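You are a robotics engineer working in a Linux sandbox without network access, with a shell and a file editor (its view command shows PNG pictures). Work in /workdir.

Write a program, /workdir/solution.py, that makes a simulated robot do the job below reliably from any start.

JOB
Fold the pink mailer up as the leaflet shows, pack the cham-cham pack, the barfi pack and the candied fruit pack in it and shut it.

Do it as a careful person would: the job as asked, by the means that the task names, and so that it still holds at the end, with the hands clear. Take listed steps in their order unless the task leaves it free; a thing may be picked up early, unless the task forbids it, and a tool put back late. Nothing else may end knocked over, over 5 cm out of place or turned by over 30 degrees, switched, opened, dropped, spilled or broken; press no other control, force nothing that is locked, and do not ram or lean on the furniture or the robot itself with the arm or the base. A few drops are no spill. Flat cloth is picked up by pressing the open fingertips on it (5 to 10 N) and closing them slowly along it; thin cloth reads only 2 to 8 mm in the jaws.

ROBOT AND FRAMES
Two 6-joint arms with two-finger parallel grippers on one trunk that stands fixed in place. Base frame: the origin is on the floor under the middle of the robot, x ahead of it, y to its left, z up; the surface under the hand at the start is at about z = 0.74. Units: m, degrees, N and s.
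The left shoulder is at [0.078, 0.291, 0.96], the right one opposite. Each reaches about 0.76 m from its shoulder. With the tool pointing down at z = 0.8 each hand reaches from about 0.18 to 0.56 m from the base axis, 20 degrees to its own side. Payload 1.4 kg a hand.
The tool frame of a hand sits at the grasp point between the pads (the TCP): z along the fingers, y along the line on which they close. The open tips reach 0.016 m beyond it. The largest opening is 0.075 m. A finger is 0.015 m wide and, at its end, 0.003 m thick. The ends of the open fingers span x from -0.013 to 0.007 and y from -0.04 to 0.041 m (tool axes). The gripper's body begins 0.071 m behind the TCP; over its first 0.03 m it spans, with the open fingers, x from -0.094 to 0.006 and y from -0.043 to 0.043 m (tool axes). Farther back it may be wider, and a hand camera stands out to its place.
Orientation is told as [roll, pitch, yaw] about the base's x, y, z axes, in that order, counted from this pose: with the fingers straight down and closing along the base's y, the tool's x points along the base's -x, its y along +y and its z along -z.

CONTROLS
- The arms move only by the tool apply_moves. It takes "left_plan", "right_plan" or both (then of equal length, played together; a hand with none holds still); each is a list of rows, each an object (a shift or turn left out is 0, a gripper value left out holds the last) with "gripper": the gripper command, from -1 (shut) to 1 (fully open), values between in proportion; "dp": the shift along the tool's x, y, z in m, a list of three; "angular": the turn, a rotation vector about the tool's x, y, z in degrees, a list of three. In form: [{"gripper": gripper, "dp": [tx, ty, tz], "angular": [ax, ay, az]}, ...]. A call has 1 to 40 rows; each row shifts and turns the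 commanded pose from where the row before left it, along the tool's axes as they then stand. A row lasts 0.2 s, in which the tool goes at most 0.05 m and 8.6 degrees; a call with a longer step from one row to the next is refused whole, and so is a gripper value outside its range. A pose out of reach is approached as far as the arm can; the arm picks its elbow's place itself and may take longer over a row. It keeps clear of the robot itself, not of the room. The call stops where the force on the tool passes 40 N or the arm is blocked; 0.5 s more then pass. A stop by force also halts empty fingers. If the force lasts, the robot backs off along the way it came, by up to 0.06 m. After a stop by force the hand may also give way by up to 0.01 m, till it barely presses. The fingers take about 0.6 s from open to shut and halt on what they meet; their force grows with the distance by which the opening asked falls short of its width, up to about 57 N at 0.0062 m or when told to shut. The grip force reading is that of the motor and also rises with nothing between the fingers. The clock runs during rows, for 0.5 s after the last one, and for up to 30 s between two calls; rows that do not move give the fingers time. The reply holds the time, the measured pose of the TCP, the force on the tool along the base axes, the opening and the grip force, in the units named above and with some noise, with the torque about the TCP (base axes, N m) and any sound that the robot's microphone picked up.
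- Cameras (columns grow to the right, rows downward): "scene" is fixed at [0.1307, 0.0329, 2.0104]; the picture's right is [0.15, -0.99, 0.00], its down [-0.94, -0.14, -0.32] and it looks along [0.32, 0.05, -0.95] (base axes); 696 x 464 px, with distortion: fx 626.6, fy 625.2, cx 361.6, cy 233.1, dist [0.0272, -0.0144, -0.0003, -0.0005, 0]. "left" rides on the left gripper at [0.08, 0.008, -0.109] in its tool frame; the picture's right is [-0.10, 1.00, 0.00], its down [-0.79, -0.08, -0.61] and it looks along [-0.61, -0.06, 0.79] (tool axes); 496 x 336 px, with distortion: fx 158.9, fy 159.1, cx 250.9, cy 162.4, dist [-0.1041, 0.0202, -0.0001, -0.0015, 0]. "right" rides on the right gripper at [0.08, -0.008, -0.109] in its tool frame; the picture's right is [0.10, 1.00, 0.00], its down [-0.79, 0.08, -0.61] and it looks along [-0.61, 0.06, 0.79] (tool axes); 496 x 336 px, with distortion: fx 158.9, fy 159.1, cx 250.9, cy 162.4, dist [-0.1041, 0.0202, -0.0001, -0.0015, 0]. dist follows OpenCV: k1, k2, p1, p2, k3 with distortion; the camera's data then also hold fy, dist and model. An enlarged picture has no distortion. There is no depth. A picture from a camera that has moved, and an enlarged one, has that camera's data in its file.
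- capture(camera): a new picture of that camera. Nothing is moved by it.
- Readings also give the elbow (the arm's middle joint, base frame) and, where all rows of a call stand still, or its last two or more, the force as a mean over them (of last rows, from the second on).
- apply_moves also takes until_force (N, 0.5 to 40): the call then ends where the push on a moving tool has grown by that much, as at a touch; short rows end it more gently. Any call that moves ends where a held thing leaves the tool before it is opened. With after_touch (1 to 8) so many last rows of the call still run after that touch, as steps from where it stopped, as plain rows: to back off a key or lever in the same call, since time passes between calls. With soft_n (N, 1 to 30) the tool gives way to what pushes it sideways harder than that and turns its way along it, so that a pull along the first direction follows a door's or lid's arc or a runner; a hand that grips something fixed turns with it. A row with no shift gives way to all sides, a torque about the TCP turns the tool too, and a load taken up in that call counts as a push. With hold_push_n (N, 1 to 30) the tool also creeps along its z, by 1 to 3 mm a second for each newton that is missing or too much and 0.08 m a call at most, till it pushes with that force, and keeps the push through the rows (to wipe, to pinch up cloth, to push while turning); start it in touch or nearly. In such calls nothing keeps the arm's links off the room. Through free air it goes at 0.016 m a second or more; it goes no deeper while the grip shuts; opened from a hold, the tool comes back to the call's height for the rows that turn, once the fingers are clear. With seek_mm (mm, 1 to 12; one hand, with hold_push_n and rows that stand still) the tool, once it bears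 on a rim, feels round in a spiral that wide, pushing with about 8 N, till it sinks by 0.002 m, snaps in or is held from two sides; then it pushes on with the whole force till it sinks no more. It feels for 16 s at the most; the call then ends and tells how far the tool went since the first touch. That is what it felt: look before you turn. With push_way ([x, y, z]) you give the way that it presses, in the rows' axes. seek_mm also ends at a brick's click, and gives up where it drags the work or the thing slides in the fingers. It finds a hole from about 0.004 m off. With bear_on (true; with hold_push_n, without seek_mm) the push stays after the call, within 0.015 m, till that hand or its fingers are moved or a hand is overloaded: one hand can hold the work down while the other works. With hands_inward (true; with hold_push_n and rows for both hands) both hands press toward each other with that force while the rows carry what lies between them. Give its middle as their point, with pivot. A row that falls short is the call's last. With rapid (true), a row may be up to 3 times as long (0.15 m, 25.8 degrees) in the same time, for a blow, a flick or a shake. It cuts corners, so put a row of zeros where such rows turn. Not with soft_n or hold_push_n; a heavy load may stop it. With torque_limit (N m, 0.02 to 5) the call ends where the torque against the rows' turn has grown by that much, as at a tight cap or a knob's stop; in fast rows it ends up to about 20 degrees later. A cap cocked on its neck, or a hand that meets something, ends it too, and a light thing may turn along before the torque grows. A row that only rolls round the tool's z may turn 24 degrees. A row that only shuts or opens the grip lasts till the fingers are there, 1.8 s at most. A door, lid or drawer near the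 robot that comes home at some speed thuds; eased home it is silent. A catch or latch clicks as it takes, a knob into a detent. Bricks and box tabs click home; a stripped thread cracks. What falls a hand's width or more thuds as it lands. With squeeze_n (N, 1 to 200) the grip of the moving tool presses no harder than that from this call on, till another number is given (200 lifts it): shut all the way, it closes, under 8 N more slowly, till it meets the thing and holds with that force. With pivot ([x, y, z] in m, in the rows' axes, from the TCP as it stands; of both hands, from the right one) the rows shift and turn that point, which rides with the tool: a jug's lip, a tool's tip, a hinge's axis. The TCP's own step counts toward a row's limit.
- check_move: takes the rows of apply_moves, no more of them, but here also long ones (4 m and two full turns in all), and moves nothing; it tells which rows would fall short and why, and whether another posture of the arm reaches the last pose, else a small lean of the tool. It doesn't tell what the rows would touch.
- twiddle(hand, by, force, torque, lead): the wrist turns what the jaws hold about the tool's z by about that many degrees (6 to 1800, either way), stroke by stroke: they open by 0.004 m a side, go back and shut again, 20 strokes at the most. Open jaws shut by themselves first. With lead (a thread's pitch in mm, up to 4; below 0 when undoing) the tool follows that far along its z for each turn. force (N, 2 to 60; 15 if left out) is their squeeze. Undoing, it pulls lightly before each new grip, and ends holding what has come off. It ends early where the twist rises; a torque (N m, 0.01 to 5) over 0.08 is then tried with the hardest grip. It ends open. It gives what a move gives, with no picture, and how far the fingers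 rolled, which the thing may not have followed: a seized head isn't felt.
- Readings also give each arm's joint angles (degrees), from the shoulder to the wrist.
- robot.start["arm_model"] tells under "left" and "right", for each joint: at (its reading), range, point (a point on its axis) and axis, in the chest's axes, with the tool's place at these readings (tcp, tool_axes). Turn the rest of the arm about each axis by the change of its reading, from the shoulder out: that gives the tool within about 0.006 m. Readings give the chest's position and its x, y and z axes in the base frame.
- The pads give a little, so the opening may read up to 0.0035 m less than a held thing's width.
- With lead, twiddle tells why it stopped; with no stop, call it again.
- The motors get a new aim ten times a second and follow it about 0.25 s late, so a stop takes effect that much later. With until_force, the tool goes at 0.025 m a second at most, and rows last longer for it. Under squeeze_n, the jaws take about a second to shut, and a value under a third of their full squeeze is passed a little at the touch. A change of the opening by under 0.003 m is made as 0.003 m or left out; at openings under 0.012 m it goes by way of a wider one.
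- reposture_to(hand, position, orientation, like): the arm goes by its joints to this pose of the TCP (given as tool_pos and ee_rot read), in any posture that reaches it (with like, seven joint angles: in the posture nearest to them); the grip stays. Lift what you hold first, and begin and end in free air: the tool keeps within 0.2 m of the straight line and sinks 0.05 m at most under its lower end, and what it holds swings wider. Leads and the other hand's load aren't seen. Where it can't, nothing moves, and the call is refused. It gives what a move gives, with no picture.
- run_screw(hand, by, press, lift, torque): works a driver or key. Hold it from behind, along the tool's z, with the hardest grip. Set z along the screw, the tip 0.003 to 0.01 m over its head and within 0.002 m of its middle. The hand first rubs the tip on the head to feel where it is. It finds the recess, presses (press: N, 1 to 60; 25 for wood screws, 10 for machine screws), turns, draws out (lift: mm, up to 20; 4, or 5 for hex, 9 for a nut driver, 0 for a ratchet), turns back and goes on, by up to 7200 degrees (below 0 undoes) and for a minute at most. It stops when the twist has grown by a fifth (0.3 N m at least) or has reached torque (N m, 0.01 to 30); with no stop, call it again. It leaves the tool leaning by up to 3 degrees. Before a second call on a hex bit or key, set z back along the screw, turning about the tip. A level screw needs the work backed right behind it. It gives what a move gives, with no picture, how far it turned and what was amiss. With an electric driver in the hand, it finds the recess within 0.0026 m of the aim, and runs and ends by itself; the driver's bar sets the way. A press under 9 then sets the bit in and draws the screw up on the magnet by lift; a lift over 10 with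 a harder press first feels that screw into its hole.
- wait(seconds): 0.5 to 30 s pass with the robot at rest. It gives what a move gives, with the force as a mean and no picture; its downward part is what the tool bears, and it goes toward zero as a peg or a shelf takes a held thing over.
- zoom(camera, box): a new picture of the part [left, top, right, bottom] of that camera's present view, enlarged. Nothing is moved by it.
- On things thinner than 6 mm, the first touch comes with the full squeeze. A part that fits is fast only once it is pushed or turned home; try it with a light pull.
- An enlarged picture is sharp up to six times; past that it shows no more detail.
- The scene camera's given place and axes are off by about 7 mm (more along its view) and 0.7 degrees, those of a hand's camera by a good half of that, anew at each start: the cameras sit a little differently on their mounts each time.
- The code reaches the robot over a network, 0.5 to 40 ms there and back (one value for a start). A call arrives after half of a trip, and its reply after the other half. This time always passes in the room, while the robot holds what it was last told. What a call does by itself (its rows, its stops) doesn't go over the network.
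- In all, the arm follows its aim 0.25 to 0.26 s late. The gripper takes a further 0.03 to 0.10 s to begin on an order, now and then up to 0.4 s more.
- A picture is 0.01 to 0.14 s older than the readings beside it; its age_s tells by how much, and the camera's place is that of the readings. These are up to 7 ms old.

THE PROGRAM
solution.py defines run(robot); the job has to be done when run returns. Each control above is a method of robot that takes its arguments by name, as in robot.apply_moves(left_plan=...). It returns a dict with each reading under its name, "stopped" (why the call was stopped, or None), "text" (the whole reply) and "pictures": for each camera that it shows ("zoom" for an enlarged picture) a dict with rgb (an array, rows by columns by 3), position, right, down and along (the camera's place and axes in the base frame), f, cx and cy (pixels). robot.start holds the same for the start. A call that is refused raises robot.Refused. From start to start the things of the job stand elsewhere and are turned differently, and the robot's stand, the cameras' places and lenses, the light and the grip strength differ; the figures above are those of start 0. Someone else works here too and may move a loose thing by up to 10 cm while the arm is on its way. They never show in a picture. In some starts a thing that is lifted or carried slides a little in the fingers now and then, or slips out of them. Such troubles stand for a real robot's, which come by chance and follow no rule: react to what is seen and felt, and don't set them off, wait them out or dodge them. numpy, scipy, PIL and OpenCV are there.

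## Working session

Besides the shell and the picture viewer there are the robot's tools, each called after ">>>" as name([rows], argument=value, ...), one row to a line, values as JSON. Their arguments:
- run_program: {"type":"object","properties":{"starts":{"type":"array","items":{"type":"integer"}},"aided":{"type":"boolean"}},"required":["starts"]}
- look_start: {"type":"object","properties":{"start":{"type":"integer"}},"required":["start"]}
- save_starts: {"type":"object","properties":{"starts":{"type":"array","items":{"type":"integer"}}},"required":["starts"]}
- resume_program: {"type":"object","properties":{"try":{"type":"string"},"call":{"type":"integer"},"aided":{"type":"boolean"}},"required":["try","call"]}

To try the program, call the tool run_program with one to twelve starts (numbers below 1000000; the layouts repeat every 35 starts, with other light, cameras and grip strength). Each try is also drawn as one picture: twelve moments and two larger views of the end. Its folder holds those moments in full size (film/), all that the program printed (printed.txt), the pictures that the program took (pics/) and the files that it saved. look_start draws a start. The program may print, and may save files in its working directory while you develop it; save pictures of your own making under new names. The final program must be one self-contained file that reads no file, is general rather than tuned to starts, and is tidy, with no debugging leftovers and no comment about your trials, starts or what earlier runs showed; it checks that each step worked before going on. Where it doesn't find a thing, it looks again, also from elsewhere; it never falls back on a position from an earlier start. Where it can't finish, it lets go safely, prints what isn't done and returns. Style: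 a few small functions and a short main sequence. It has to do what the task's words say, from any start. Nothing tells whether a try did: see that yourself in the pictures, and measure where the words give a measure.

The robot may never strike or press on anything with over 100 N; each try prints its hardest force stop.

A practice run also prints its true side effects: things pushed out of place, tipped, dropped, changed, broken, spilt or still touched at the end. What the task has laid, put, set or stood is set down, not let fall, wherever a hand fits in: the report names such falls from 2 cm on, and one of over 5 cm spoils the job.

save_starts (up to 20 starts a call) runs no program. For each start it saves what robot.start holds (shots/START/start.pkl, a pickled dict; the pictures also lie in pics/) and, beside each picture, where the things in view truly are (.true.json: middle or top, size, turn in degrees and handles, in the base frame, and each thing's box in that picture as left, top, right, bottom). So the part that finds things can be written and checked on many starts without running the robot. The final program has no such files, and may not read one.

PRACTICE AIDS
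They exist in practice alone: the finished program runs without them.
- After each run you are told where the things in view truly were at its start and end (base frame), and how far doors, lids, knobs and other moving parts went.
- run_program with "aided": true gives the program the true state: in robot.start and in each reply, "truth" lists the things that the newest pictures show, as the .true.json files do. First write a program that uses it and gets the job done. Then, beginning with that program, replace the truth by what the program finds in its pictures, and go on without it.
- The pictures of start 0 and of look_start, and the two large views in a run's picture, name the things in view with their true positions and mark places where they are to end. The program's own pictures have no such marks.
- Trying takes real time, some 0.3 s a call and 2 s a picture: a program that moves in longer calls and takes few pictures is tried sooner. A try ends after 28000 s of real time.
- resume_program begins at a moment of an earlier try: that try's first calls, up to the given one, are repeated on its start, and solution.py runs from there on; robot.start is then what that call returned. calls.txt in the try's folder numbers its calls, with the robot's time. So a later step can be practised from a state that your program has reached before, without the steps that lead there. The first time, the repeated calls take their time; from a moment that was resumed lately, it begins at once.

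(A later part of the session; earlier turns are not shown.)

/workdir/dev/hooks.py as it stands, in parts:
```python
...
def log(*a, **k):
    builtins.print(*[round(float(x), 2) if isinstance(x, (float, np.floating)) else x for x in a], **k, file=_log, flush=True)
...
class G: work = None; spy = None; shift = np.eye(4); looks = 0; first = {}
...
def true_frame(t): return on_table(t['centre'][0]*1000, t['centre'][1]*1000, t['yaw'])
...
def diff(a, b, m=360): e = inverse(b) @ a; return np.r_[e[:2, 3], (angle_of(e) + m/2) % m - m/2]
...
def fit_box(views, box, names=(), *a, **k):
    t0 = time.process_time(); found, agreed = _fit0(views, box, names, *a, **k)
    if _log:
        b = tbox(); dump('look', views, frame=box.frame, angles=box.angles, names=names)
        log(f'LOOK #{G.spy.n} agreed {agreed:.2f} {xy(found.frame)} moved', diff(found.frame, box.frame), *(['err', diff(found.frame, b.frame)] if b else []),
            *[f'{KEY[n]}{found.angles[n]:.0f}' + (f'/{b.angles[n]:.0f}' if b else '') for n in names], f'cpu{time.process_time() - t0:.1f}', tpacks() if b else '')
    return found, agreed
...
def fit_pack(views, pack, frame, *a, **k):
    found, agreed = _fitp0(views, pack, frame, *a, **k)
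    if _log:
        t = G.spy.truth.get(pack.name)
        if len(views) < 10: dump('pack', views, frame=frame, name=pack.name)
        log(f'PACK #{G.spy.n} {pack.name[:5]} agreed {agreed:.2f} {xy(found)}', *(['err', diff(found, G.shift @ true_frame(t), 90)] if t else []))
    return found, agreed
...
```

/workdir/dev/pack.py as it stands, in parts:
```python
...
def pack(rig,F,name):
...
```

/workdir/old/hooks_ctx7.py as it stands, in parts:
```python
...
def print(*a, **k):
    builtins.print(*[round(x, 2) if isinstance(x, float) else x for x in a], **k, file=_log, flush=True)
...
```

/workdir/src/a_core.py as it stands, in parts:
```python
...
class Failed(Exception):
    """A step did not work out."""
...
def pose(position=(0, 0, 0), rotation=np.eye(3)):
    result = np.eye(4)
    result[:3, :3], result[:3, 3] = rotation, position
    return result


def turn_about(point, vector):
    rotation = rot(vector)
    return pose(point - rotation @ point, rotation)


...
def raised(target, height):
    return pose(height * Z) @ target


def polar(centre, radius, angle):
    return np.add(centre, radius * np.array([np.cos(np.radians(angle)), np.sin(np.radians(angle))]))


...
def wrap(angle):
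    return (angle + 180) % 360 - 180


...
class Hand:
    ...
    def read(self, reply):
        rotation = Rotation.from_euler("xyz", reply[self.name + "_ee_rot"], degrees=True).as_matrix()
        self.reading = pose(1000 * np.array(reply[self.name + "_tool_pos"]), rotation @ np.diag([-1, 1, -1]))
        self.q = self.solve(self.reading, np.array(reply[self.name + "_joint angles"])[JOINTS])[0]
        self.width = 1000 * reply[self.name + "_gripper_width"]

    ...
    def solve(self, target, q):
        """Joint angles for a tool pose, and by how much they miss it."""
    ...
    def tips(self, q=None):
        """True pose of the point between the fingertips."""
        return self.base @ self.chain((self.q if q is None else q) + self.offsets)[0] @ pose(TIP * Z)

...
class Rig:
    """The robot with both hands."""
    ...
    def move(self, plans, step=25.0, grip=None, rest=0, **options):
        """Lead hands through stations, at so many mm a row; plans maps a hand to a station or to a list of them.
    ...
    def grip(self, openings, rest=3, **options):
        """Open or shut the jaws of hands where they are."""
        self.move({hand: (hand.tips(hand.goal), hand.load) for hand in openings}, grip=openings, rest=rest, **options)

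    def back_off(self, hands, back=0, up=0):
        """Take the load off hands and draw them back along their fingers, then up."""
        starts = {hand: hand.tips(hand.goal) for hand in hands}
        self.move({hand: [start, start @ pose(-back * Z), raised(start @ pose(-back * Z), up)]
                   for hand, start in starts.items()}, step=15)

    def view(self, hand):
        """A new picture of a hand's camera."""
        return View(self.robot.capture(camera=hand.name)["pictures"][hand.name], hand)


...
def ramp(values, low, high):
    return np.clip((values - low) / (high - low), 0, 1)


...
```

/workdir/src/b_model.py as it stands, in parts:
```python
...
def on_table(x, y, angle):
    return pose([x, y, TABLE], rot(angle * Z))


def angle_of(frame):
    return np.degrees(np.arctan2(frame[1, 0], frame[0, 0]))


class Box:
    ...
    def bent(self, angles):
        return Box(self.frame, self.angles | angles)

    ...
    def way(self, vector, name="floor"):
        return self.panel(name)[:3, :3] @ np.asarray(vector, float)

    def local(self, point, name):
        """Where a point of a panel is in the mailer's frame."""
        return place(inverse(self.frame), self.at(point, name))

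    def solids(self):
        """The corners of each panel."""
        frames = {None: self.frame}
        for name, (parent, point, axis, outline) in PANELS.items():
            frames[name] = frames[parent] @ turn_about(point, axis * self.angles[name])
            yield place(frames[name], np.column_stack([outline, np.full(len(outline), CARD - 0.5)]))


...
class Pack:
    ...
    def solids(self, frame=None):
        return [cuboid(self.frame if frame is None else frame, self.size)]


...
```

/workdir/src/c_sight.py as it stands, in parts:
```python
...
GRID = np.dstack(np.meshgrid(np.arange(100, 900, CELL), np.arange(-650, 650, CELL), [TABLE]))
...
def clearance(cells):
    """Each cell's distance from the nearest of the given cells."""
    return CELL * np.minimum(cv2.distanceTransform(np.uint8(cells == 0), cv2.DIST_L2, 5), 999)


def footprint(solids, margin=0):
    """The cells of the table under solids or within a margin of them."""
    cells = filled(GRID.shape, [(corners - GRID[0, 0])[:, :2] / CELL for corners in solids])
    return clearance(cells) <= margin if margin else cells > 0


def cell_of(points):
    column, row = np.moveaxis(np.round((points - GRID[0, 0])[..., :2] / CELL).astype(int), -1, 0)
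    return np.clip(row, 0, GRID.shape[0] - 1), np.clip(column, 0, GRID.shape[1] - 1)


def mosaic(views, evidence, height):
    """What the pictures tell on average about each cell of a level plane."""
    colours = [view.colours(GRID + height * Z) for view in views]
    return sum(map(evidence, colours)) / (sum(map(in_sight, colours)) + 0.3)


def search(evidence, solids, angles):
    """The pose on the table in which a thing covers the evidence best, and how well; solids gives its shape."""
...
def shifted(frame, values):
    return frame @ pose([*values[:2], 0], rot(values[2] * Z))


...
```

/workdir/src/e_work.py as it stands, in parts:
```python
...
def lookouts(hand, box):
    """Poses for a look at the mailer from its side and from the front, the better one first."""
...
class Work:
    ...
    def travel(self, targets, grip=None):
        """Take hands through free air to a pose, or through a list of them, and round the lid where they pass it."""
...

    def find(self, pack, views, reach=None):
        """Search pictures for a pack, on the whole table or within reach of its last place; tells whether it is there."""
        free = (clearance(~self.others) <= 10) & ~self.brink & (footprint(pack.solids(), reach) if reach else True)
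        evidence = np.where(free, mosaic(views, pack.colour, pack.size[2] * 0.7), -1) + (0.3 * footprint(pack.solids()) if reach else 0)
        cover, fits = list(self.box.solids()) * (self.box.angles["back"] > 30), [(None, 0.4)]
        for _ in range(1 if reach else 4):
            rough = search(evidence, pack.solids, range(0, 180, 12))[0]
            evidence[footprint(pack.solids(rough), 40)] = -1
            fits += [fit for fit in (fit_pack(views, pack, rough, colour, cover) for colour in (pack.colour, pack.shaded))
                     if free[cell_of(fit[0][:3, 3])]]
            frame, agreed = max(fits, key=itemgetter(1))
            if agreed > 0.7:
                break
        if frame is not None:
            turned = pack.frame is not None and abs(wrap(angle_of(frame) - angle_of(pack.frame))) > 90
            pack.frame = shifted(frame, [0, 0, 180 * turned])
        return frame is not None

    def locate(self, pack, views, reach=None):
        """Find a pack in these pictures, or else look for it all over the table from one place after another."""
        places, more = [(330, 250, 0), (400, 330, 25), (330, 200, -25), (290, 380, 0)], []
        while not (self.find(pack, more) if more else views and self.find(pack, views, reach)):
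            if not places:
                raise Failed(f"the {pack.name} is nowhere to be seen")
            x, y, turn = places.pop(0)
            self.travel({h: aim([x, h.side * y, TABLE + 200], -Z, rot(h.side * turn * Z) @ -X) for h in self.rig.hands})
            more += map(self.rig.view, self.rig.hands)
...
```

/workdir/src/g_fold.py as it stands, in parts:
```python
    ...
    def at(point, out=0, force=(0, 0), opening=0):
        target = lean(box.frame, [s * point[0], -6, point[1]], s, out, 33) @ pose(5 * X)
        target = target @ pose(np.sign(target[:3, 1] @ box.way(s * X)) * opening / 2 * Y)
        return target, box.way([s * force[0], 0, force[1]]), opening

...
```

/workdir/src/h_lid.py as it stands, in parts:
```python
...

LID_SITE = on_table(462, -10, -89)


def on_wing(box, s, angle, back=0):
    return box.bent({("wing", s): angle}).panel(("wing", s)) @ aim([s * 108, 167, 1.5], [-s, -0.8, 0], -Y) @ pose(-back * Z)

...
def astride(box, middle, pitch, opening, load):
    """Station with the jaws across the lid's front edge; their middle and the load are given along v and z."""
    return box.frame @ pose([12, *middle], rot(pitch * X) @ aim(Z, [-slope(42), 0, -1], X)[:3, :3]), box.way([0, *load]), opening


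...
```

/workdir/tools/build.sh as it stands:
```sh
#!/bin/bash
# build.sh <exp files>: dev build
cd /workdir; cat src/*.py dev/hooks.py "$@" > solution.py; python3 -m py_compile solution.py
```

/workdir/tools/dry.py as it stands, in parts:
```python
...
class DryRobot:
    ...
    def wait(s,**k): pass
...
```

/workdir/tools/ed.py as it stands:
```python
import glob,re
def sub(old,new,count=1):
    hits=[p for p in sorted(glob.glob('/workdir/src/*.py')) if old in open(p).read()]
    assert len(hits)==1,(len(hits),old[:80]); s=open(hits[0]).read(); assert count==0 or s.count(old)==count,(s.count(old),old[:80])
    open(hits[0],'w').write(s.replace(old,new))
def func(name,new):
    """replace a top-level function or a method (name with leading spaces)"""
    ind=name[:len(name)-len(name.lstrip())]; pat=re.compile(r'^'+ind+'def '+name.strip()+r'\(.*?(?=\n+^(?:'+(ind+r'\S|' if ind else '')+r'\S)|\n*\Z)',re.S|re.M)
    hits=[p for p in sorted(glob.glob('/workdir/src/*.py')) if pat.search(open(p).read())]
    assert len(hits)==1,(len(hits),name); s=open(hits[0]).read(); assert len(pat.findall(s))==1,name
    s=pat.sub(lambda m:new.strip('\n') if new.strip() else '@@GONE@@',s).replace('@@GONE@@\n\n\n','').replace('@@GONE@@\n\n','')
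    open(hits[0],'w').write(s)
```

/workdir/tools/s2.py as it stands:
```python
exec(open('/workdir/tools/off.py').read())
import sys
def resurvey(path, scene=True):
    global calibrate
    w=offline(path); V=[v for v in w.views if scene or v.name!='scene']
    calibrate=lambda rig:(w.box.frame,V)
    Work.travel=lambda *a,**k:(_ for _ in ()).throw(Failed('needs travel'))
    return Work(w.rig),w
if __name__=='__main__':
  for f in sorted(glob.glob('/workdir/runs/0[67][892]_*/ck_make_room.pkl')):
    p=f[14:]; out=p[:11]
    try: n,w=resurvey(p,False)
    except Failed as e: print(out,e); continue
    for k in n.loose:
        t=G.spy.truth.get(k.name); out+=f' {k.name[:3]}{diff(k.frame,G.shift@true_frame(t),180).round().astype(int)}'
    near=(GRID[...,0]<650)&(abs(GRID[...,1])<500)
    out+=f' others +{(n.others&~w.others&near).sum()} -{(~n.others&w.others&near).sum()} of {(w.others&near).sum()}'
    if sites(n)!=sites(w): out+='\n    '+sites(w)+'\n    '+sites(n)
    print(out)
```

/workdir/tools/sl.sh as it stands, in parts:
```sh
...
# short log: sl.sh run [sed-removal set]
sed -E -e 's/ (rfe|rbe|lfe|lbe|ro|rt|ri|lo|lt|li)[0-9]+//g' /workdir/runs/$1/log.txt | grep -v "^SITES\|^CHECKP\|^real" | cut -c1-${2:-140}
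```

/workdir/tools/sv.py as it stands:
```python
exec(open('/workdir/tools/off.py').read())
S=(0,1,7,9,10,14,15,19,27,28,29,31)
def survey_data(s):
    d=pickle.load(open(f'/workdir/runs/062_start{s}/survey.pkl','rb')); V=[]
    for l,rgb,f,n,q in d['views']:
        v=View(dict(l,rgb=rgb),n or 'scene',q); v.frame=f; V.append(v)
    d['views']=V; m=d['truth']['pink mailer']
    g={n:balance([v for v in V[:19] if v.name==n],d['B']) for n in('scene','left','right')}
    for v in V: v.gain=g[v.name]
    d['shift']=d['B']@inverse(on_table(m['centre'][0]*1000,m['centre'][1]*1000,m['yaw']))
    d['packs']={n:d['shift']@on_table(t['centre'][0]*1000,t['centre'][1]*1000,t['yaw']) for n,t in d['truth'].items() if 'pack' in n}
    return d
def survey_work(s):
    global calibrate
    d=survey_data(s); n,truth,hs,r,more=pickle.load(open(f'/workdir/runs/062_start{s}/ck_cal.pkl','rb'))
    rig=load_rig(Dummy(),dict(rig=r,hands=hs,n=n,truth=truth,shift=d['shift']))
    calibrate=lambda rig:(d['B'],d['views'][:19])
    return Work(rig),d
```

```bash
cd /workdir; for f in runs/076_start*/log.txt runs/081_start*/log.txt; do n=$(basename $(dirname $f)); a=$(grep -m5 'tuck_in:' $f | sed -E 's/^[^|]* r\[[^]]*\] (e\[[^]]*\] r[0-9]+) w[0-9.]+ \| (\[[^]]*\])( t[0-9]+)? F[0-9]+ B[0-9]+( L-?[0-9]+)?( T-?[0-9]+)?.*/\1\4\5 \2/' | awk '{ if (NR<=2) sub(/ L.*| T.*/,""); else if (NR!=4) sub(/ \[[0-9]{3}.*/,""); printf "%s | ", $0}' | sed -E 's/ \[[0-9]+ -?[0-9]+ y-?[0-9]+\] \| (e\[[^|]*\[)/ | \1/'); [ -n "$a" ] && echo "$n $a"; done | cut -c1-220; sed -n '/def following/,/^$/p' src/b_model.py; sed -n '1,/^class Box/p' src/b_model.py
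```

```text
076_start23 e[-3 4 4] r1 | e[-2 -1 2] r0 | e[3 -12 -6] r3 L14 T114 | e[2 -6 -1] r2 L75 T111 [463 -9 y-89] | e[2 -1 0] r1 L91 T88 | 
076_start24 e[0 1 3] r0 | e[0 -1 -1] r0 | e[3 -7 -8] r2 L10 T117 | e[1 -6 -2] r1 L74 T110 [461 -8 y-90] | e[2 -1 0] r1 L91 T88 | 
076_start25 e[-1 -4 -14] r2 | e[0 -3 -1] r1 | e[2 -4 -5] r2 L8 T116 | e[0 -4 -1] r1 L74 T110 [463 -8 y-89] | e[1 3 0] r2 L91 T88 | 
076_start26 e[1 -4 -11] r2 | e[-1 -1 -2] r1 | e[2 -4 -3] r2 L7 T116 | e[1 -6 -5] r2 L77 T117 [459 -11 y-90] | e[0 2 1] r1 L91 T88 | 
076_start30 e[1 -2 -14] r2 | e[0 -3 -2] r1 | e[1 -6 -3] r2 L8 T114 | e[0 -3 -1] r1 L73 T113 [465 -10 y-89] | e[2 2 0] r1 L91 T88 | 
076_start33 e[0 0 -1] r0 | e[0 -1 2] r0 | e[3 -9 -7] r3 L11 T114 | e[1 -7 -2] r1 L74 T109 [462 -8 y-89] | e[2 -1 -1] r1 L91 T88 | 
076_start52 e[1 -2 -7] r1 | e[-1 -1 1] r0 | e[2 -9 -5] r3 L10 T114 | e[-2 -4 1] r1 L73 T105 [469 -6 y-89] | e[1 -2 0] r1 L91 T88 | 
076_start53 e[0 -3 -10] r1 | e[-3 -2 3] r0 | e[3 -8 -5] r2 L8 T118 | e[-1 1 5] r0 L58 T137 [454 -11 y-91] | e[-2 14 26] r4 L48 T126 | 
081_start17 e[-1 0 -1] r0 | e[0 -3 0] r0 | e[3 -11 -9] r3 L13 T117 | e[2 -7 -3] r2 L76 T114 [460 -11 y-90] | e[2 1 0] r1 L91 T88 | 
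081_start20 e[-1 0 0] r0 | e[-1 -1 3] r0 | e[1 -8 -5] r2 L9 T116 | e[-2 -6 -2] r2 L76 T112 [462 -8 y-90] | e[-2 0 2] r1 L92 T88 | 
081_start22 e[0 -4 -14] r2 | e[-3 2 18] r3 | e[3 -7 -6] r2 L10 T119 | e[0 -5 -1] r1 L76 T115 [462 -10 y-90] | e[0 2 3] r2 L91 T88 | 
081_start36 e[-2 -1 -2] r0 | e[-2 -1 0] r0 | e[2 -9 -9] r3 L12 T118 | e[-1 -5 -2] r1 L75 T110 [465 -9 y-90] | e[1 0 0] r1 L92 T88 | 
081_start4 e[1 -3 -18] r2 | e[-3 3 14] r3 | e[1 -5 -3] r2 L7 T116 | e[0 -6 0] r1 L74 T108 [465 -9 y-90] | e[1 0 1] r0 L91 T88 | 
081_start44 e[-5 7 9] r3 | e[-1 -6 -4] r2 | e[4 -12 -6] r3 L13 T111 | e[-6 2 16] r3 L60 T104 [473 2 y-86] | e[0 -3 4] r1 L86 T46 | 
081_start53 e[-2 0 0] r0 | e[-3 0 6] r0 | e[2 -11 -7] r3 L13 T114 | e[-2 -5 1] r1 L74 T109 [468 -6 y-90] | e[0 -2 1] r1 L92 T88 | 
081_start54 e[-1 1 -1] r0 | e[-1 0 3] r0 | e[2 -9 -6] r3 L11 T114 | e[-1 -7 0] r1 L74 T107 [465 -6 y-90] | e[0 -1 0] r1 L92 T88 | 
081_start55 e[0 1 -2] r0 | e[0 0 1] r0 | e[2 -8 -6] r2 L10 T118 | e[-1 -5 0] r1 L75 T110 [464 -8 y-90] | e[1 1 2] r1 L92 T88 | 
081_start56 e[0 0 -2] r0 | e[0 -3 0] r0 | e[3 -11 -4] r3 L13 T112 | e[-1 -4 1] r1 L73 T106 [472 -6 y-90] | e[3 1 0] r1 L91 T88 | 
    def following(self, hand):
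        """The same mailer, shifted by as much as a hand that grips it stands off its aim."""
        return Box(pose((hand.tips() - hand.tips(hand.goal))[:3, 3] * [1, 1, 0]) @ self.frame, self.angles)



# ---------------------------------------------------------------- the mailer

def panels():
    """Name -> (parent, a point of the crease, its axis, outline) in the flat blank, parents first."""
    def both(half):
        return half + [(-u, v) for u, v in half[::-1]]

    ear = [(85, 55), (130, 55), (133.5, 59), (133.5, 92.3), (109, 106.7), (85, 107.4)]
    result = {
        "floor": (None, (0, 0), X, both([(88.3, -51.5), (88.3, 51.5)])),
        "front": ("floor", (0, -51.5), -X, both([(4, -99.6), (8.8, -103.5), (10.5, -109.3), (86, -109.3), (86, -51.5)])),
        "back": ("floor", (0, 51.5), X, both([(86, 51.5), (86, 110)])),
        "lid": ("back", (0, 109.5), X, both([(78, 110), (78, 209.5)])),
        "flap": ("lid", (0, 209), X, both([(73, 209.5), (73, 242), (70.3, 252), (63, 259.6), (53, 262.3)])),
    }
    for s in (1, -1):
        def side(outline):
            return [(s * u, v) for u, v in outline[::s]]

        result.update({
            ("front ear", s): ("front", (s * 85, 0), -s * Y, side([(u, -v) for u, v in ear[::-1]])),
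            ("back ear", s): ("back", (s * 85, 0), -s * Y, side(ear)),
            ("wing", s): ("lid", (s * 76.7, 0), -s * Y, side(
                [(78, 112.7), (93, 118), (106.5, 130), (126.5, 155.7), (126.5, 186.3), (78, 203.3)])),
            ("outer", s): ("floor", (s * 88.3, 0), -s * Y, side([(88.3, -53), (147, -53), (147, 53), (88.3, 53)])),
            ("top", s): (("outer", s), (s * 146.4, 0), -s * Y, side([(147, -49.2), (153.2, -49), (153.2, 49), (147, 49.2)])),
            ("inner", s): (("top", s), (s * 153.2, 0), -s * Y, side([(153.2, -49), (210.6, -46.3), (210.6, 46.3), (153.2, 49)])),
        })
    return {name: (parent, np.array([*point, CARD / 2]), axis, np.array(outline, float))
            for name, (parent, point, axis, outline) in result.items()}


PANELS = panels()


def inside(outline, points):
    """Which of the points lie in the polygon."""
    (ax, ay), (bx, by) = outline.T, np.roll(outline, -1, 0).T
    x, y = points[..., 0, None], points[..., 1, None]
    crossing = ((ay > y) != (by > y)) & (x < ax + (y - ay) * (bx - ax) / (by - ay + 1e-9))
    return crossing.sum(-1) % 2 == 1


def on_blank(points):
    return np.any([inside(outline, points) for *_, outline in PANELS.values()], 0)


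def rim(outline, spacing):
    """Points along a polygon's sides, clear of the corners, with their outward normals."""
    points, normals = [], []
    for a, b in zip(outline, np.roll(outline, -1, 0)):
        length = np.linalg.norm(b - a)
        if length > 6:
            along = (b - a) / length
            for t in np.linspace(2.5, length - 2.5, int(length / spacing) + 1):
                points.append([*(a + t * along), 0])
                normals.append([along[1], -along[0], 0])
    return np.array(points), np.array(normals)


def blank_rim():
    points, normals = (np.vstack(part) for part in zip(*(rim(p[3], 5) for p in PANELS.values())))
    free = ~on_blank(points + 4 * normals) & ~on_blank(points + 1.5 * normals)
    return points[free] + CARD * Z, normals[free]


BLANK_RIM = blank_rim()


def on_table(x, y, angle):
    return pose([x, y, TABLE], rot(angle * Z))


def angle_of(frame):
    return np.degrees(np.arctan2(frame[1, 0], frame[0, 0]))


class Box:
```

```bash
cd /workdir; grep -E -B3 -A2 'tuck_in:1730' runs/081_start22/log.txt | cut -c1-130; grep -B3 -A2 'tuck_in:1730' runs/081_start17/log.txt | cut -c1-130;  tail -14 runs/081_start22/calls.txt | cut -c1-260; ls runs/081_start22 | head -50 | tr '\n' ' '; cat tools/dry.py
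```

```text
LOOK #361 agreed 0.72 [466 -9 y-89] moved [-0.8  4.2  0. ] err [-2.   3.6  0.5] T56/53 L0/1 cpu0.7  chamin[12.  8. 15.]y180 barfin
CHECKPOINT shut_lid call 361 t 789.4 cpu33
TRY tuck_in
#362 t793 tuck_in:1730 r[9 42 227] e[0 -4 -14] r2 w48.7 | [463 -11 y-90] F90 B90 L1 T53 rfe89 rbe89 rw94 ro90 rt91 ri88 lfe89 lbe8
#363 t795 tuck_in:1731 r[6 47 216] e[-3 2 18] r3 w48.7 | [463 -11 y-90] F90 B90 L1 T53 rfe89 rbe89 rw94 ro90 rt91 ri88 lfe89 lbe89
#364 t799 tuck_in:1732 r[13 16 132] e[3 -7 -6] r2 w48.7 | [463 -11 y-90] F90 B91 L10 T119 rfe89 rbe90 rw94 ro90 rt91 ri88 lfe89 lb
LOOK #324 agreed 0.70 [465 -9 y-89] moved [-1.   3.   0.2] err [-1.7  4.2  0.3] T55/52 L1/1 cpu0.8  chamin[ 2. 11. 15.]y1 barfin[-
CHECKPOINT shut_lid call 324 t 723.1 cpu30
TRY tuck_in
#325 t727 tuck_in:1730 r[9 45 240] e[-1 0 -1] r0 w49.3 | [461 -11 y-89] F90 B90 L1 T52 rfe89 rbe89 rw93 ro90 rt91 ri88 lfe89 lbe89
#326 t728 tuck_in:1731 r[10 42 198] e[0 -3 0] r0 w49.3 | [461 -11 y-89] F90 B90 L1 T52 rfe89 rbe89 rw93 ro90 rt91 ri88 lfe89 lbe89
#327 t732 tuck_in:1732 r[13 12 128] e[3 -11 -9] r3 w49.3 | [461 -11 y-89] F90 B91 L13 T117 rfe89 rbe90 rw93 ro90 rt91 ri88 lfe89 l
357 785.0 s capture
358 785.1 s capture
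359 789.4 s apply_moves
360 789.5 s capture
361 789.5 s capture
362 793.3 s apply_moves
363 794.7 s apply_moves
364 798.6 s apply_moves
365 804.6 s apply_moves
366 808.4 s apply_moves
367 810.7 s apply_moves
368 814.7 s apply_moves
369 814.7 s capture
370 814.8 s capture
calls.txt ck_fold_ears.pkl ck_fold_flap.pkl ck_fold_front.pkl ck_fold_left_side.pkl ck_fold_right_side.pkl ck_fold_wings.pkl ck_make_room.pkl ck_pack_all.pkl ck_shut_lid.pkl film film.png log.txt look_053.pkl look_060.pkl look_069.pkl look_078.pkl look_089.pkl look_098.pkl look_108.pkl look_117.pkl look_126.pkl look_136.pkl look_145.pkl look_155.pkl look_167.pkl look_179.pkl look_198.pkl look_204.pkl look_222.pkl look_234.pkl look_252.pkl look_258.pkl look_271.pkl look_274.pkl look_286.pkl look_289.pkl look_305.pkl look_308.pkl look_323.pkl look_326.pkl look_343.pkl look_346.pkl look_358.pkl look_361.pkl look_370.pkl pack_032.pkl pack_040.pkl pack_042.pkl pack_050.pkl exec(open('/workdir/tools/sv.py').read())
class DryRobot:
    start={}; Refused=KeyError; n=0; clock=0; truth={}; fresh={}
    def wait(s,**k): pass
STAT={}
def dry_play(rig,rows,**o):
    for steps in zip(*rows.values()):
        for h,s in zip(rows,steps): h.command,h.goal,h.lead,h.load,h.opening=s; h.q=h.goal; h.width=max(2,h.opening)
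        pts={}
        for h in rig.hands:
            P,t=pts[h]=arm_points(h,h.q,h.width); mid=(abs(P[:,1])<260)&(P[:,2]<1000)
            def low(k,v): STAT[h.name[0]+k]=min(STAT.get(h.name[0]+k,1e9),v)
            C,ct=arm_points(h,h.solve(h.command,h.q)[0]-h.offsets,h.width)
            low('T',min(C[(ct!='wrist')&(ct!='motor')&(C[:,2]<850),0].min(initial=900)-158,C[ct=='motor',0].min()-160))
            low('z',P[(t!='tip')&(t!='finger'),2].min()-TABLE)
            m=np.minimum(h.q-h.range[:,0],h.range[:,1]-h.q)
            for i in range(6):
                if m[i]<10: low(f'j{i+1}',m[i])
        if len(rows)==2 or 1:
            d=cKDTree(pts[rig.left][0]).query(pts[rig.right][0][::3])[0].min(); STAT['hh']=min(STAT.get('hh',1e9),d)
Rig.play=dry_play; Rig.move=_move0
def dry(work,action,*a):
    STAT.clear()
    for h in work.rig.hands: h.goal=h.q=h.posture_for(lookouts(h,work.box)[0]); h.command=h.chain(h.q)[0]; h.opening=h.width=0; h.load=np.zeros(6)
    try: action(work,*a); r='ok  '
    except Failed as e: r='FAIL '+str(e)[4:]+' '
    return r+' '.join(f'{k}{v:.0f}' for k,v in sorted(STAT.items()) if not(k[1]=='T' and v>60 or k[1]=='z' and v>35 or k=='hh' and v>40))
```

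```bash
cd /workdir; cat > dev/x.py <<'E'
RESUME, UNTIL = ('081_start22','shut_lid'), None
_play = Rig.play
def play(rig, rows, **o):
    _play(rig, rows, **o)
    h = rig.right
    if h in rows:
        log('   goal', h.goal, 'cmd', h.solve(h.command, h.goal)[0] - h.goal, 'q', h.q - h.goal, 'lead', h.lead, 'doubt', h.doubt)
        h.read(rig.robot.wait(seconds=1)); log('   after 1 s q', h.q - h.goal)
Rig.play = play
E
tools/build.sh dev/x.py
```

```text
(no output)
```

>>> resume_program(try="081_start22", call=361, aided=true)

```text
start 22: the program ran to its end; ended at 825 s after 16 calls; force stops 1, the hardest at 40 N; side effects: none; picture: runs/082_start22/film.png
truly, at the start (base frame, m): pink mailer middle [0.406, -0.029, 0.741], turned -66.0 degrees; cham-cham pack middle [0.472, -0.317, 0.752], turned -83.0 degrees; pink mailer inside top [0.409, -0.028, 0.743], turned -66.0 degrees; barfi pack middle [0.42, 0.261, 0.75], turned -99.0 degrees; candied fruit pack middle [0.394, -0.246, 0.75], turned 13.0 degrees; pink mailer left front ear middle [0.29, 0.038, 0.741], turned to -0.0 degrees (shut 90.0, open 0.0); pink mailer left wall top middle [0.346, 0.108, 0.741], turned to -0.0 degrees (shut 90.0, open 0.0); pink mailer left outer wall middle [0.359, 0.078, 0.741], turned to -0.0 degrees (shut 90.0, open 0.0); pink mailer left inner wall middle [0.333, 0.137, 0.741], turned to -0.0 degrees (shut 90.0, open 0.0); pink mailer front wall middle [0.332, -0.061, 0.741], turned to 0.0 degrees (shut 90.0, open 0.0); pink mailer left back ear middle [0.435, 0.101, 0.741], turned to 0.0 degrees (shut 90.0, open 0.0); pink mailer right front ear middle [0.376, -0.159, 0.741], turned to -0.0 degrees (shut 90.0, open 0.0); pink mailer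 back wall middle [0.48, 0.003, 0.741], turned to -0.0 degrees (shut 90.0, open 0.0); pink mailer right outer wall middle [0.453, -0.137, 0.741], turned to -0.0 degrees (shut 90.0, open 0.0); pink mailer right wall top middle [0.466, -0.167, 0.741], turned to -0.0 degrees (shut 90.0, open 0.0); pink mailer left lid wing middle [0.513, 0.125, 0.741], turned to 0.0 degrees (shut 90.0, open 0.0)
truly, at the end (base frame, m): pink mailer right wall top middle [0.456, -0.108, 0.799], turned to 91.0 degrees (shut 90.0, open 0.0); pink mailer left wall top middle [0.461, 0.063, 0.799], turned to 92.8 degrees (shut 90.0, open 0.0); pink mailer right outer wall middle [0.456, -0.111, 0.771], turned to 89.5 degrees (shut 90.0, open 0.0); pink mailer left outer wall middle [0.461, 0.066, 0.771], turned to 89.5 degrees (shut 90.0, open 0.0); pink mailer right lid wing middle [0.457, -0.098, 0.776], turned to 93.7 degrees (shut 90.0, open 0.0); pink mailer right inner wall middle [0.456, -0.104, 0.771], turned to 88.3 degrees (shut 90.0, open 0.0); pink mailer left lid wing middle [0.462, 0.054, 0.776], turned to 91.2 degrees (shut 90.0, open 0.0); pink mailer left inner wall middle [0.461, 0.059, 0.771], turned to 86.5 degrees (shut 90.0, open 0.0); brass pillar sleeve middle [0.424, -0.427, 0.789], turned -90.0 degrees; steel leg sleeve middle [0.372, -0.427, 0.773], turned -90.0 degrees; pink mailer lid middle [0.459, -0.023, 0.797], turned to 91.4 degrees (shut 90.0, open 0.0); pink mailer front wall middle [0.407, -0.021, 0.77], turned to 89.1 degrees (shut 90.0, open 0.0); pink mailer tuck flap middle [0.41, -0.021, 0.769], turned to 88.2 degrees (shut 90.0, open 0.0); pink mailer back wall middle [0.509, -0.024, 0.771], turned to 91.3 degrees (shut 90.0, open 0.0); brass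 pillar sleeve middle [0.424, -0.482, 0.789], turned -90.0 degrees; steel leg sleeve middle [0.372, -0.482, 0.773], turned -90.0 degrees
truly, parts that move: pink mailer left front ear turns from 90 (shut) to 0 (open) degrees: -0 at the start, -20.9 to 153.1 on the way, 89.4 at the end; pink mailer left wall top turns from 90 (shut) to 0 (open) degrees: -0 at the start, -0 to 98 on the way, 92.8 at the end; pink mailer left outer wall turns from 90 (shut) to 0 (open) degrees: -0 at the start, -0 to 90.4 on the way, 89.5 at the end; pink mailer left inner wall turns from 90 (shut) to 0 (open) degrees: -0 at the start, -0 to 111 on the way, 86.5 at the end; pink mailer front wall turns from 90 (shut) to 0 (open) degrees: 0 at the start, 0 to 143.9 on the way, 89.1 at the end; pink mailer left back ear turns from 90 (shut) to 0 (open) degrees: 0 at the start, 0 to 165.5 on the way, 89.5 at the end; pink mailer right front ear turns from 90 (shut) to 0 (open) degrees: -0 at the start, -20.9 to 153.4 on the way, 89.4 at the end; pink mailer back wall turns from 90 (shut) to 0 (open) degrees: -0 at the start, -0 to 91.3 on the way, 91.3 at the end
```

```bash
cd /workdir; cat runs/082*/log.txt | sed -E 's/ (rfe|rbe|lfe|lbe|ro|rt|ri|lo|lt|li)[0-9]+//g; s/cpu.*//' | cut -c1-200
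```

```text
SITES edge 285.0 front [430 0 y-86] ear [385 0 y-90] tray [405 0 y-90] turn [475.   3.]
CHECKPOINT shut_lid call 361 t 789.5 
TRY tuck_in
   goal [ 21.4  55.8  23.7  85.5  51.6 -63.3] cmd [ 0.2  0.9 -0.7  0.1 -0.5  0.3] q [0.2 1.1 0.2 0.5 0.  0.1] lead [ 0.7  1.  -1.   1.  -1.   0.7] doubt 0.15
   after 1 s q [ 0.2  2.  -0.1 -0.1  0.   0.1]
#363 t794 tuck_in:1730 r[8 45 224] e[-2 0 -17] r2 w48.7 | [463 -11 y-90] F90 B90 L1 T53 rw94 lw91
   goal [ 21.4  48.7  47.2  69.2  51.6 -63.3] cmd [ 0.3 -1.   0.1 -0.3 -0.4  0.4] q [ 0.2 -2.5  1.1 -1.5 -0.2  0.2] lead [ 1.  -1.   1.  -1.  -0.9  1. ] doubt 0.15
   after 1 s q [ 0.2 -2.5  1.8 -1.  -0.2  0.1]
#365 t797 tuck_in:1731 r[8 43 211] e[-2 -3 13] r2 w48.7 | [463 -11 y-90] F90 B90 L1 T52 rw94 lw91
   goal [ 22.4  42.6  71.7  50.   52.  -62. ] cmd [ 0.   1.9  0.8  0.4  1.7 -0.1] q [ 0.   0.1  0.3  1.1 -0.3  0.5] lead [ 0.1  1.   1.  -1.   0.7 -0.1] doubt 0.15
   after 1 s q [ 0.   0.1  0.3  1.  -0.3  0.5]
#367 t803 tuck_in:1732 r[11 17 135] e[1 -6 -3] r2 w48.7 | [463 -11 y-90] F90 B91 L8 T116 rw94 lw91
   goal [ 30.9  27.3 127.3 -17.8  68.6 -63.2] cmd [-0.1  2.2  0.5  5.  -0.6  1.2] q [ 0.1 -0.6  0.3  0.7 -0.8  0.2] lead [-1.  1. -1.  1. -1.  1.] doubt 0.15
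   after 1 s q [ 0.1 -0.6  0.3  0.7 -0.8  0.2]
#369 t810 tuck_in:1733 r[11 -28 72] e[-1 -5 1] r1 w40.6 | [465 -10 y-90] F90 B90 L74 T110 rw94 lw91
   goal [ 23.5  46.4  82.2  45.   47.5 -59.1] cmd [0.3 3.7 1.8 1.1 4.1 0. ] q [ 0.3 -0.7  0.2 -0.3  1.1 -0.4] lead [ 0.3  1.   1.  -1.  -0.8  0.8] doubt 0.15
   after 1 s q [ 0.3 -0.7  0.2 -0.3  1.1 -0.4]
#371 t815 tuck_in:1737 r[11 -29 69] e[0 2 3] r2 w46.7 | [463 -10 y-90] F89 B91 L91 T88 rw94 lw91
   goal [ 23.4  41.7  76.   55.9  47.5 -59.2] cmd [-0.  -1.  -0.7  0.1 -0.4  0.1] q [ 0.  -0.6  0.5 -0.6 -0.1  0.1] lead [-0.1 -1.  -1.   1.  -0.8  0.2] doubt 0.15
   after 1 s q [-0.  -0.6  0.5 -0.5 -0.2  0. ]
#373 t819 tuck_in:1739 r[11 -31 129] e[-1 1 3] r1 w46.7 | [463 -10 y-90] F89 B91 L91 T88 rw94 lw91
   goal [10.8 18.2 91.3 63.2 92.4 10.2] cmd [-0.3 -0.9  0.1  0.1  0.5  0.4] q [-0.1 -0.5  0.1 -0.7 -0.1 -0.3] lead [-1. -1.  1.  1.  1.  1.] doubt 0.15
   after 1 s q [-0.1 -0.5  0.2 -0.7 -0.1 -0.3]
#375 t825 logged:1882 l[-217 -53 190] e[0 1 0] r0 w0.0 r[213 -49 193] e[0 3 3] r1 w0.0 | [463 -10 y-90] F89 B91 L91 T88 rw94 lw91
LOOK #377 agreed 0.97 [465 -11 y-90] moved [ 1.5 -1.2 -0.9] err [0.4 2.4 0.4] L88/91 T88/88 
END 824.8 [463 -10 y-90] F89 B91 L91 T88 rw94 lw91  chamin[12.  9. 15.]y179 barfin[-31.   8.  37.]y178 candin[39.  9. 37.]y-92
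real 47.45 
```

```bash
cd /workdir
cat > /tmp/e1.py <<'E'
exec(open('/workdir/tools/ed.py').read())
func('    find','''
    def find(self, pack, views, reach=None):
        """Search pictures for a pack, on the whole table or within reach of its last place; tells whether it is there.

        A match counts for less where other things have been seen, and the farther it lies from the mailer.
        """
        free = ~self.brink & (footprint(pack.solids(), reach) if reach else True)
        doubt = 0.35 * (clearance(~self.others) > 10) + ramp(np.linalg.norm(GRID - self.box.frame[:3, 3], axis=-1), 500, 900)
        evidence = np.where(free, mosaic(views, pack.colour, pack.size[2] * 0.7) - doubt, -1)
        evidence += 0.3 * footprint(pack.solids()) if reach else 0
        cover, fits = list(self.box.solids()) * (self.box.angles["back"] > 30), [(None, 0.4)]
        for _ in range(1 if reach else 4):
            rough = search(evidence, pack.solids, range(0, 180, 12))[0]
            evidence[footprint(pack.solids(rough), 40)] = -1
            for colour in (pack.colour, pack.shaded):
                frame, agreed = fit_pack(views, pack, rough, colour, cover)
                fits.append((frame, np.where(free, agreed - doubt, 0)[cell_of(frame[:3, 3])]))
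            frame, agreed = max(fits, key=itemgetter(1))
            if agreed > 0.7:
                break
        if frame is not None:
            turned = pack.frame is not None and abs(wrap(angle_of(frame) - angle_of(pack.frame))) > 90
            pack.frame = shifted(frame, [0, 0, 180 * turned])
            self.others &= ~footprint(pack.solids(), 10)
        return frame is not None
''')
func('tuck_in','''
def lead_flap(work):
    """With the lid's edge wedged in the jaws, see to it that the flap has gone in behind the front wall.

    Where it has caught on the wall, the lid is eased back and the flap wedged farther in.
    """
    rig, hand = work.rig, work.rig.right
    for _ in range(4):
        guess = work.box.bent({"lid": 70, "flap": 114})
        box = work.box = fit_box([rig.view(rig.left)], guess, ["lid"], work.others | work.brink)[0]
        if box.angles["lid"] > 66:
            return
        wedge, caught = hand.tips(), (hand.tips() - hand.tips(hand.goal))[2, 3] > 7

        def swung(lid, force):
            return turn_about(box.at([0, 51.5, 58]), box.way((lid - box.angles["lid"]) * X)) @ wedge, box.way([0, -force / 4, -force])

        if caught:
            rig.move({hand: swung(46, 2)}, step=5, rest=1)
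            rig.grip({hand: hand.opening - 4})
        rig.move({hand: [swung(lid, 3.5) for lid in (58, 65, 71) if caught or lid > box.angles["lid"]]}, step=4, rest=1)
    raise Failed("the flap does not go in")


def tuck_in(work):
    """Push the flap past square with the front fingertip, wedge it against the lid and lead it in behind the front wall."""
    rig, hand = work.rig, work.rig.right

    def spot(lid, flap, name, along):
        return work.box.bent({"lid": lid, "flap": flap}).local([0, along, 0], name)[1:]

    def pushing(lid, flap, force):
        return astride(work.box, spot(lid, flap, "flap", 250) + [24, 3], 0, 48, (0, -force))

    def wedging(lid, flap, on_flap_at, on_lid_at, load):
        front, back = spot(lid, flap, "flap", 209 + on_flap_at), spot(lid, flap, "lid", 209 - on_lid_at)
        pitch = np.degrees(np.arctan2(*(back - front)[::-1]))
        return astride(work.box, (front + back) / 2, pitch, np.linalg.norm(back - front), load)

    def pressing(lid, pitch, opening, force):
        return astride(work.box, polar(spot(lid, 90, "lid", 172.5), -opening / 2, pitch), pitch, opening, (-1, -force))

    above = raised(pushing(0, 55, 0)[0], 24)
    rig.travel({hand: [pose(work.box.way([110, -20, 10])) @ above, above], rig.left: lookouts(rig.left, work.box)[0]}, grip={hand: 48})
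    rig.move({hand: raised(above, -12)}, step=4, rest=2)
    rig.move({hand: [pushing(*at) for at in ((0, 58, 0), (6, 75, 1.8), (10, 90, 3.5), (11, 102, 3.5), (12, 112, 3))]}, step=5, rest=1)
    rig.move({hand: [wedging(*at) for at in WEDGE]}, step=5, rest=1)
    lead_flap(work)
    rig.move({hand: [pressing(*at) for at in ((72, 12, 46, 5), (74, -12, 48, 5.5), (82, -12, 48, 6), (90, -12, 48, 9))]},
             step=5, rest=3)
    rig.back_off([hand], up=60)
''')
sub('''LID_SITE = on_table(462, -10, -89)
''','''LID_SITE = on_table(462, -10, -89)
WEDGE = (  # the lid's and the flap's angle, the fingertips' distances from their crease, the load along v and z
    (16, 112, 42, 22, (-1.2, -3.5)), (22, 112, 42, 24, (-2, -4)), (30, 112, 41, 26, (-1.8, -4)), (42, 118, 40, 28, (-1.2, -4.2)),
    (54, 118, 40, 28, (-1, -4.2)), (62, 118, 38, 30, (-1, -4.2)), (70, 112, 33, 36, (-1, -4.2)))
''')
E
python3 /tmp/e1.py; cat > /tmp/v3.py <<'E'
exec(open('/workdir/tools/s2.py').read().split("if __name__")[0])
import sys
for f in sorted(glob.glob('/workdir/runs/0[678][18926]_*/ck_make_room.pkl'))[int(sys.argv[1])::2]:
    p=f[14:]; out=p[:11]
    try: n,w=resurvey(p,False)
    except Failed as e: print(out,e); continue
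    except Exception as e: print(out,'ERR',e); continue
    E=[diff(k.frame,G.shift@true_frame(G.spy.truth[k.name]),90) for k in n.loose]
    print(out, np.abs(E).max(0).round(), end=' ; ', flush=True)
E
(python3 /tmp/v3.py 0 > /tmp/o0 & python3 /tmp/v3.py 1 > /tmp/o1; wait); cat /tmp/o0 /tmp/o1
```

```text
068_start0/ [4. 1. 2.] ; 068_start10 [3. 2. 1.] ; 068_start21 [3. 6. 2.] ; 068_start28 [2. 5. 2.] ; 068_start7/ [4. 2. 1.] ; 069_start0/ [4. 1. 2.] ; 069_start11 [2. 3. 1.] ; 069_start13 [3. 8. 1.] ; 069_start27 [3. 2. 4.] ; 069_start29 [6. 6. 6.] ; 069_start32 [2. 2. 3.] ; 072_start0/ [4. 1. 1.] ; 072_start37 [3. 8. 4.] ; 072_start41 [1. 3. 1.] ; 072_start49 [2. 2. 2.] ; 072_start52 [4. 2. 3.] ; 076_start20 [2. 7. 4.] ; 076_start23 needs travel
076_start25 [1. 2. 1.] ; 076_start30 [4. 3. 1.] ; 076_start39 [1. 1. 1.] ; 076_start53 [1. 1. 1.] ; 081_start17 [5. 3. 2.] ; 081_start22 [2. 3. 1.] ; 081_start39 [1. 2. 1.] ; 081_start44 [3. 3. 2.] ; 081_start54 needs travel
081_start56 [3. 5. 1.] ; 068_start1/ [1. 3. 2.] ; 068_start19 [2. 1. 2.] ; 068_start27 [3. 3. 3.] ; 068_start31 [2. 6. 1.] ; 068_start9/ [3. 4. 1.] ; 069_start10 [3. 2. 1.] ; 069_start12 [7. 6. 3.] ; 069_start15 [2. 4. 3.] ; 069_start28 [2. 5. 1.] ; 069_start3/ [6. 3. 1.] ; 069_start7/ [6. 2. 1.] ; 072_start13 [4. 8. 2.] ; 072_start40 [3. 3. 3.] ; 072_start43 [0. 6. 3.] ; 072_start51 [5. 5. 2.] ; 072_start53 [1. 2. 2.] ; 076_start22 [2. 3. 1.] ; 076_start24 [4. 5. 1.] ; 076_start26 [2. 3. 2.] ; 076_start33 [4. 2. 1.] ; 076_start52 [4. 2. 3.] ; 076_start55 [2. 6. 7.] ; 081_start20 [2. 7. 3.] ; 081_start36 [1. 2. 1.] ; 081_start4/ [2. 2. 4.] ; 081_start53 [1. 1. 1.] ; 081_start55 [1. 7. 6.] ; 081_start66 [1. 6. 2.] ; 
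```

```bash
cd /workdir; for r in 076_start23 081_start54; do sed -n '1,/CHECKPOINT fold_front/p' runs/$r/log.txt | grep -E "PACK|TRY|FAILED|CHECK" | cut -c1-110 | head -24; done; for r in 081_start54 081_start53 081_start44 081_start36 081_start22; do echo == $r; sed -n '/CHECKPOINT pack_all/,/CHECKPOINT fold_wings/p' runs/$r/log.txt | grep -B4 -A0 FAILED | sed -E 's/ \| .*//' | cut -c1-140; done
```

```text
PACK #30 cham- agreed 0.68 [434 -317 y170] err [-2.6  0.8  0.5]
PACK #30 cham- agreed 0.74 [433 -316 y170] err [-2.1  0.3  0. ]
PACK #30 barfi agreed 0.45 [497 230 y144] err [-2.3  2.8  1.5]
PACK #30 barfi agreed 0.60 [497 230 y144] err [-2.3  2.6  1. ]
PACK #30 candi agreed 0.39 [578 -280 y170] err [ 1.2 -2.5  2. ]
PACK #30 candi agreed 0.28 [578 -280 y170] err [ 1.2 -2.5  2. ]
PACK #33 candi agreed 0.54 [574 -277 y-179] err [ 3.3  2.  13. ]
PACK #33 candi agreed 0.38 [574 -276 y-178] err [ 4.3  2.8 14.5]
CHECKPOINT make_room call 33 t 43.7 cpu12
TRY set_aside barfi pack [505 250 y144]
PACK #35 barfi agreed 0.70 [499 227 y142] err [ 1.   1.6 -1.5]
PACK #35 barfi agreed 0.84 [497 228 y143] err [-1.7  0.8  0. ]
PACK #43 barfi agreed 0.69 [506 249 y146] err [-0.6  4.8  1.5]
PACK #43 barfi agreed 0.85 [504 250 y144] err [-2.1  4.3  0.5]
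CHECKPOINT fold_front call 43 t 60.7 cpu12
PACK #30 cham- agreed 0.60 [574 -273 y73] err [-0.6 -2.8  2.3]
PACK #30 cham- agreed 0.73 [573 -272 y72] err [-0.1 -1.3  1.3]
PACK #30 barfi agreed 0.17 [619 263 y5] err [-3.2 -2.2  2.3]
PACK #30 barfi agreed 0.39 [618 264 y5] err [-1.7 -2.7  2.3]
PACK #30 barfi agreed 0.48 [674 670 y71] err [ -77.3 -406.5  -21.7]
PACK #30 barfi agreed -0.08 [585 478 y-174] err [  20.7 -218.2    3.3]
PACK #30 barfi agreed 0.03 [616 -467 y104] err [ 34.4 726.6  11.3]
PACK #30 barfi agreed 0.12 [616 -466 y99] err [ 33.9 725.7   6.3]
PACK #30 barfi agreed -0.37 [573 645 y81] err [  25.1 -385.9  -11.7]
PACK #30 barfi agreed -0.05 [520 477 y137] err [  85.3 -220.6   44.3]
PACK #30 candi agreed 0.57 [656 -145 y110] err [ 2.3 -0.3  2.3]
PACK #30 candi agreed 0.48 [656 -145 y109] err [ 2.3 -0.6  1.3]
PACK #30 candi agreed 0.23 [470 -398 y16] err [-251.6 -184.5   -2.2]
PACK #30 candi agreed -0.50 [460 -427 y4] err [-269.9 -209.7  -14.2]
PACK #30 candi agreed 0.13 [465 -398 y0] err [-256.2 -183.   -17.7]
PACK #30 candi agreed -0.61 [462 -585 y3] err [-315.5 -360.2  -14.7]
PACK #30 candi agreed 0.26 [939 -316 y43] err [ 220.3 -248.9   25.3]
PACK #30 candi agreed -0.73 [972 -463 y40] err [ 206.4 -399.    22.3]
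CHECKPOINT make_room call 30 t 35.7 cpu21
TRY set_aside candied fruit pack [580 -170 y80]
PACK #32 candi agreed 0.88 [657 -144 y108] err [4.2 0.8 0.3]
PACK #32 candi agreed 0.86 [657 -144 y108] err [4.2 0.8 0.3]
PACK #40 candi agreed 0.87 [579 -168 y79] err [ 3.   1.1 -0.7]
PACK #40 candi agreed 0.82 [578 -167 y79] err [ 2.5  1.3 -0.7]
== 081_start54
PACK #250 barfi agreed 0.00 [864 3 y90] err [-235.7  269.    -2.7]
PACK #250 barfi agreed 0.36 [680 655 y-165] err [ -82.1 -391.    12.3]
PACK #250 barfi agreed -0.12 [497 530 y-170] err [ 106.5 -274.3    6.8]
TRY put_in barfi pack
FAILED put_in Failed there is no room to grip the barfi pack
== 081_start53
PACK #288 candi agreed 0.61 [439 -359 y75] err [ 1.5 -0.5  6.3]
PACK #288 candi agreed 0.36 [439 -354 y75] err [ 2.7 -4.9  6.3]
PACK #288 candi agreed 0.78 [878 -465 y-4] err [-446.5  -61.7   17.3]
PACK #288 candi agreed -0.82 [948 -510 y44] err [-528.   -44.9  -24.7]
FAILED put_in Failed there is no room to grip the candied fruit pack
== 081_start44
PACK #245 cham- agreed 0.94 [321 -276 y164] err [ 0.2  3.3 -0.5]
#246 t535 pick_up:1096 r[276 -85 13] e[1 0 0] r0 w66.9
#247 t542 pick_up:1097 r[277 -88 10] e[3 -2 -3] r1 w0.0
#248 t543 pick_up:1098 r[277 -85 33] e[2 1 0] r0 w0.0
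FAILED put_in Failed the cham-cham pack is not in the jaws
== 081_start36
#268 t595 pick_up:1097 r[293 21 13] e[1 -2 0] r1 w44.5
#269 t596 pick_up:1098 r[294 21 33] e[1 -2 0] r0 w44.5
  STOP 270 stopped in row 5 (right hand): the held thing left the tool; the commanded pose is now the
#271 t603 deliver:1112 r[5 -14 99] e[-3 2 -1] r1 w0.0
FAILED put_in Failed the cham-cham pack is not in the jaws
== 081_start22
#293 t638 pick_up:1097 r[288 -7 8] e[2 -1 -1] r0 w54.5
#294 t638 pick_up:1098 r[288 -5 30] e[2 1 1] r1 w54.5
  STOP 295 stopped in row 8 (right hand): the held thing left the tool; the commanded pose is now the
#296 t647 deliver:1112 r[44 -7 97] e[0 0 -1] r0 w0.0
FAILED put_in Failed the candied fruit pack is not in the jaws
```

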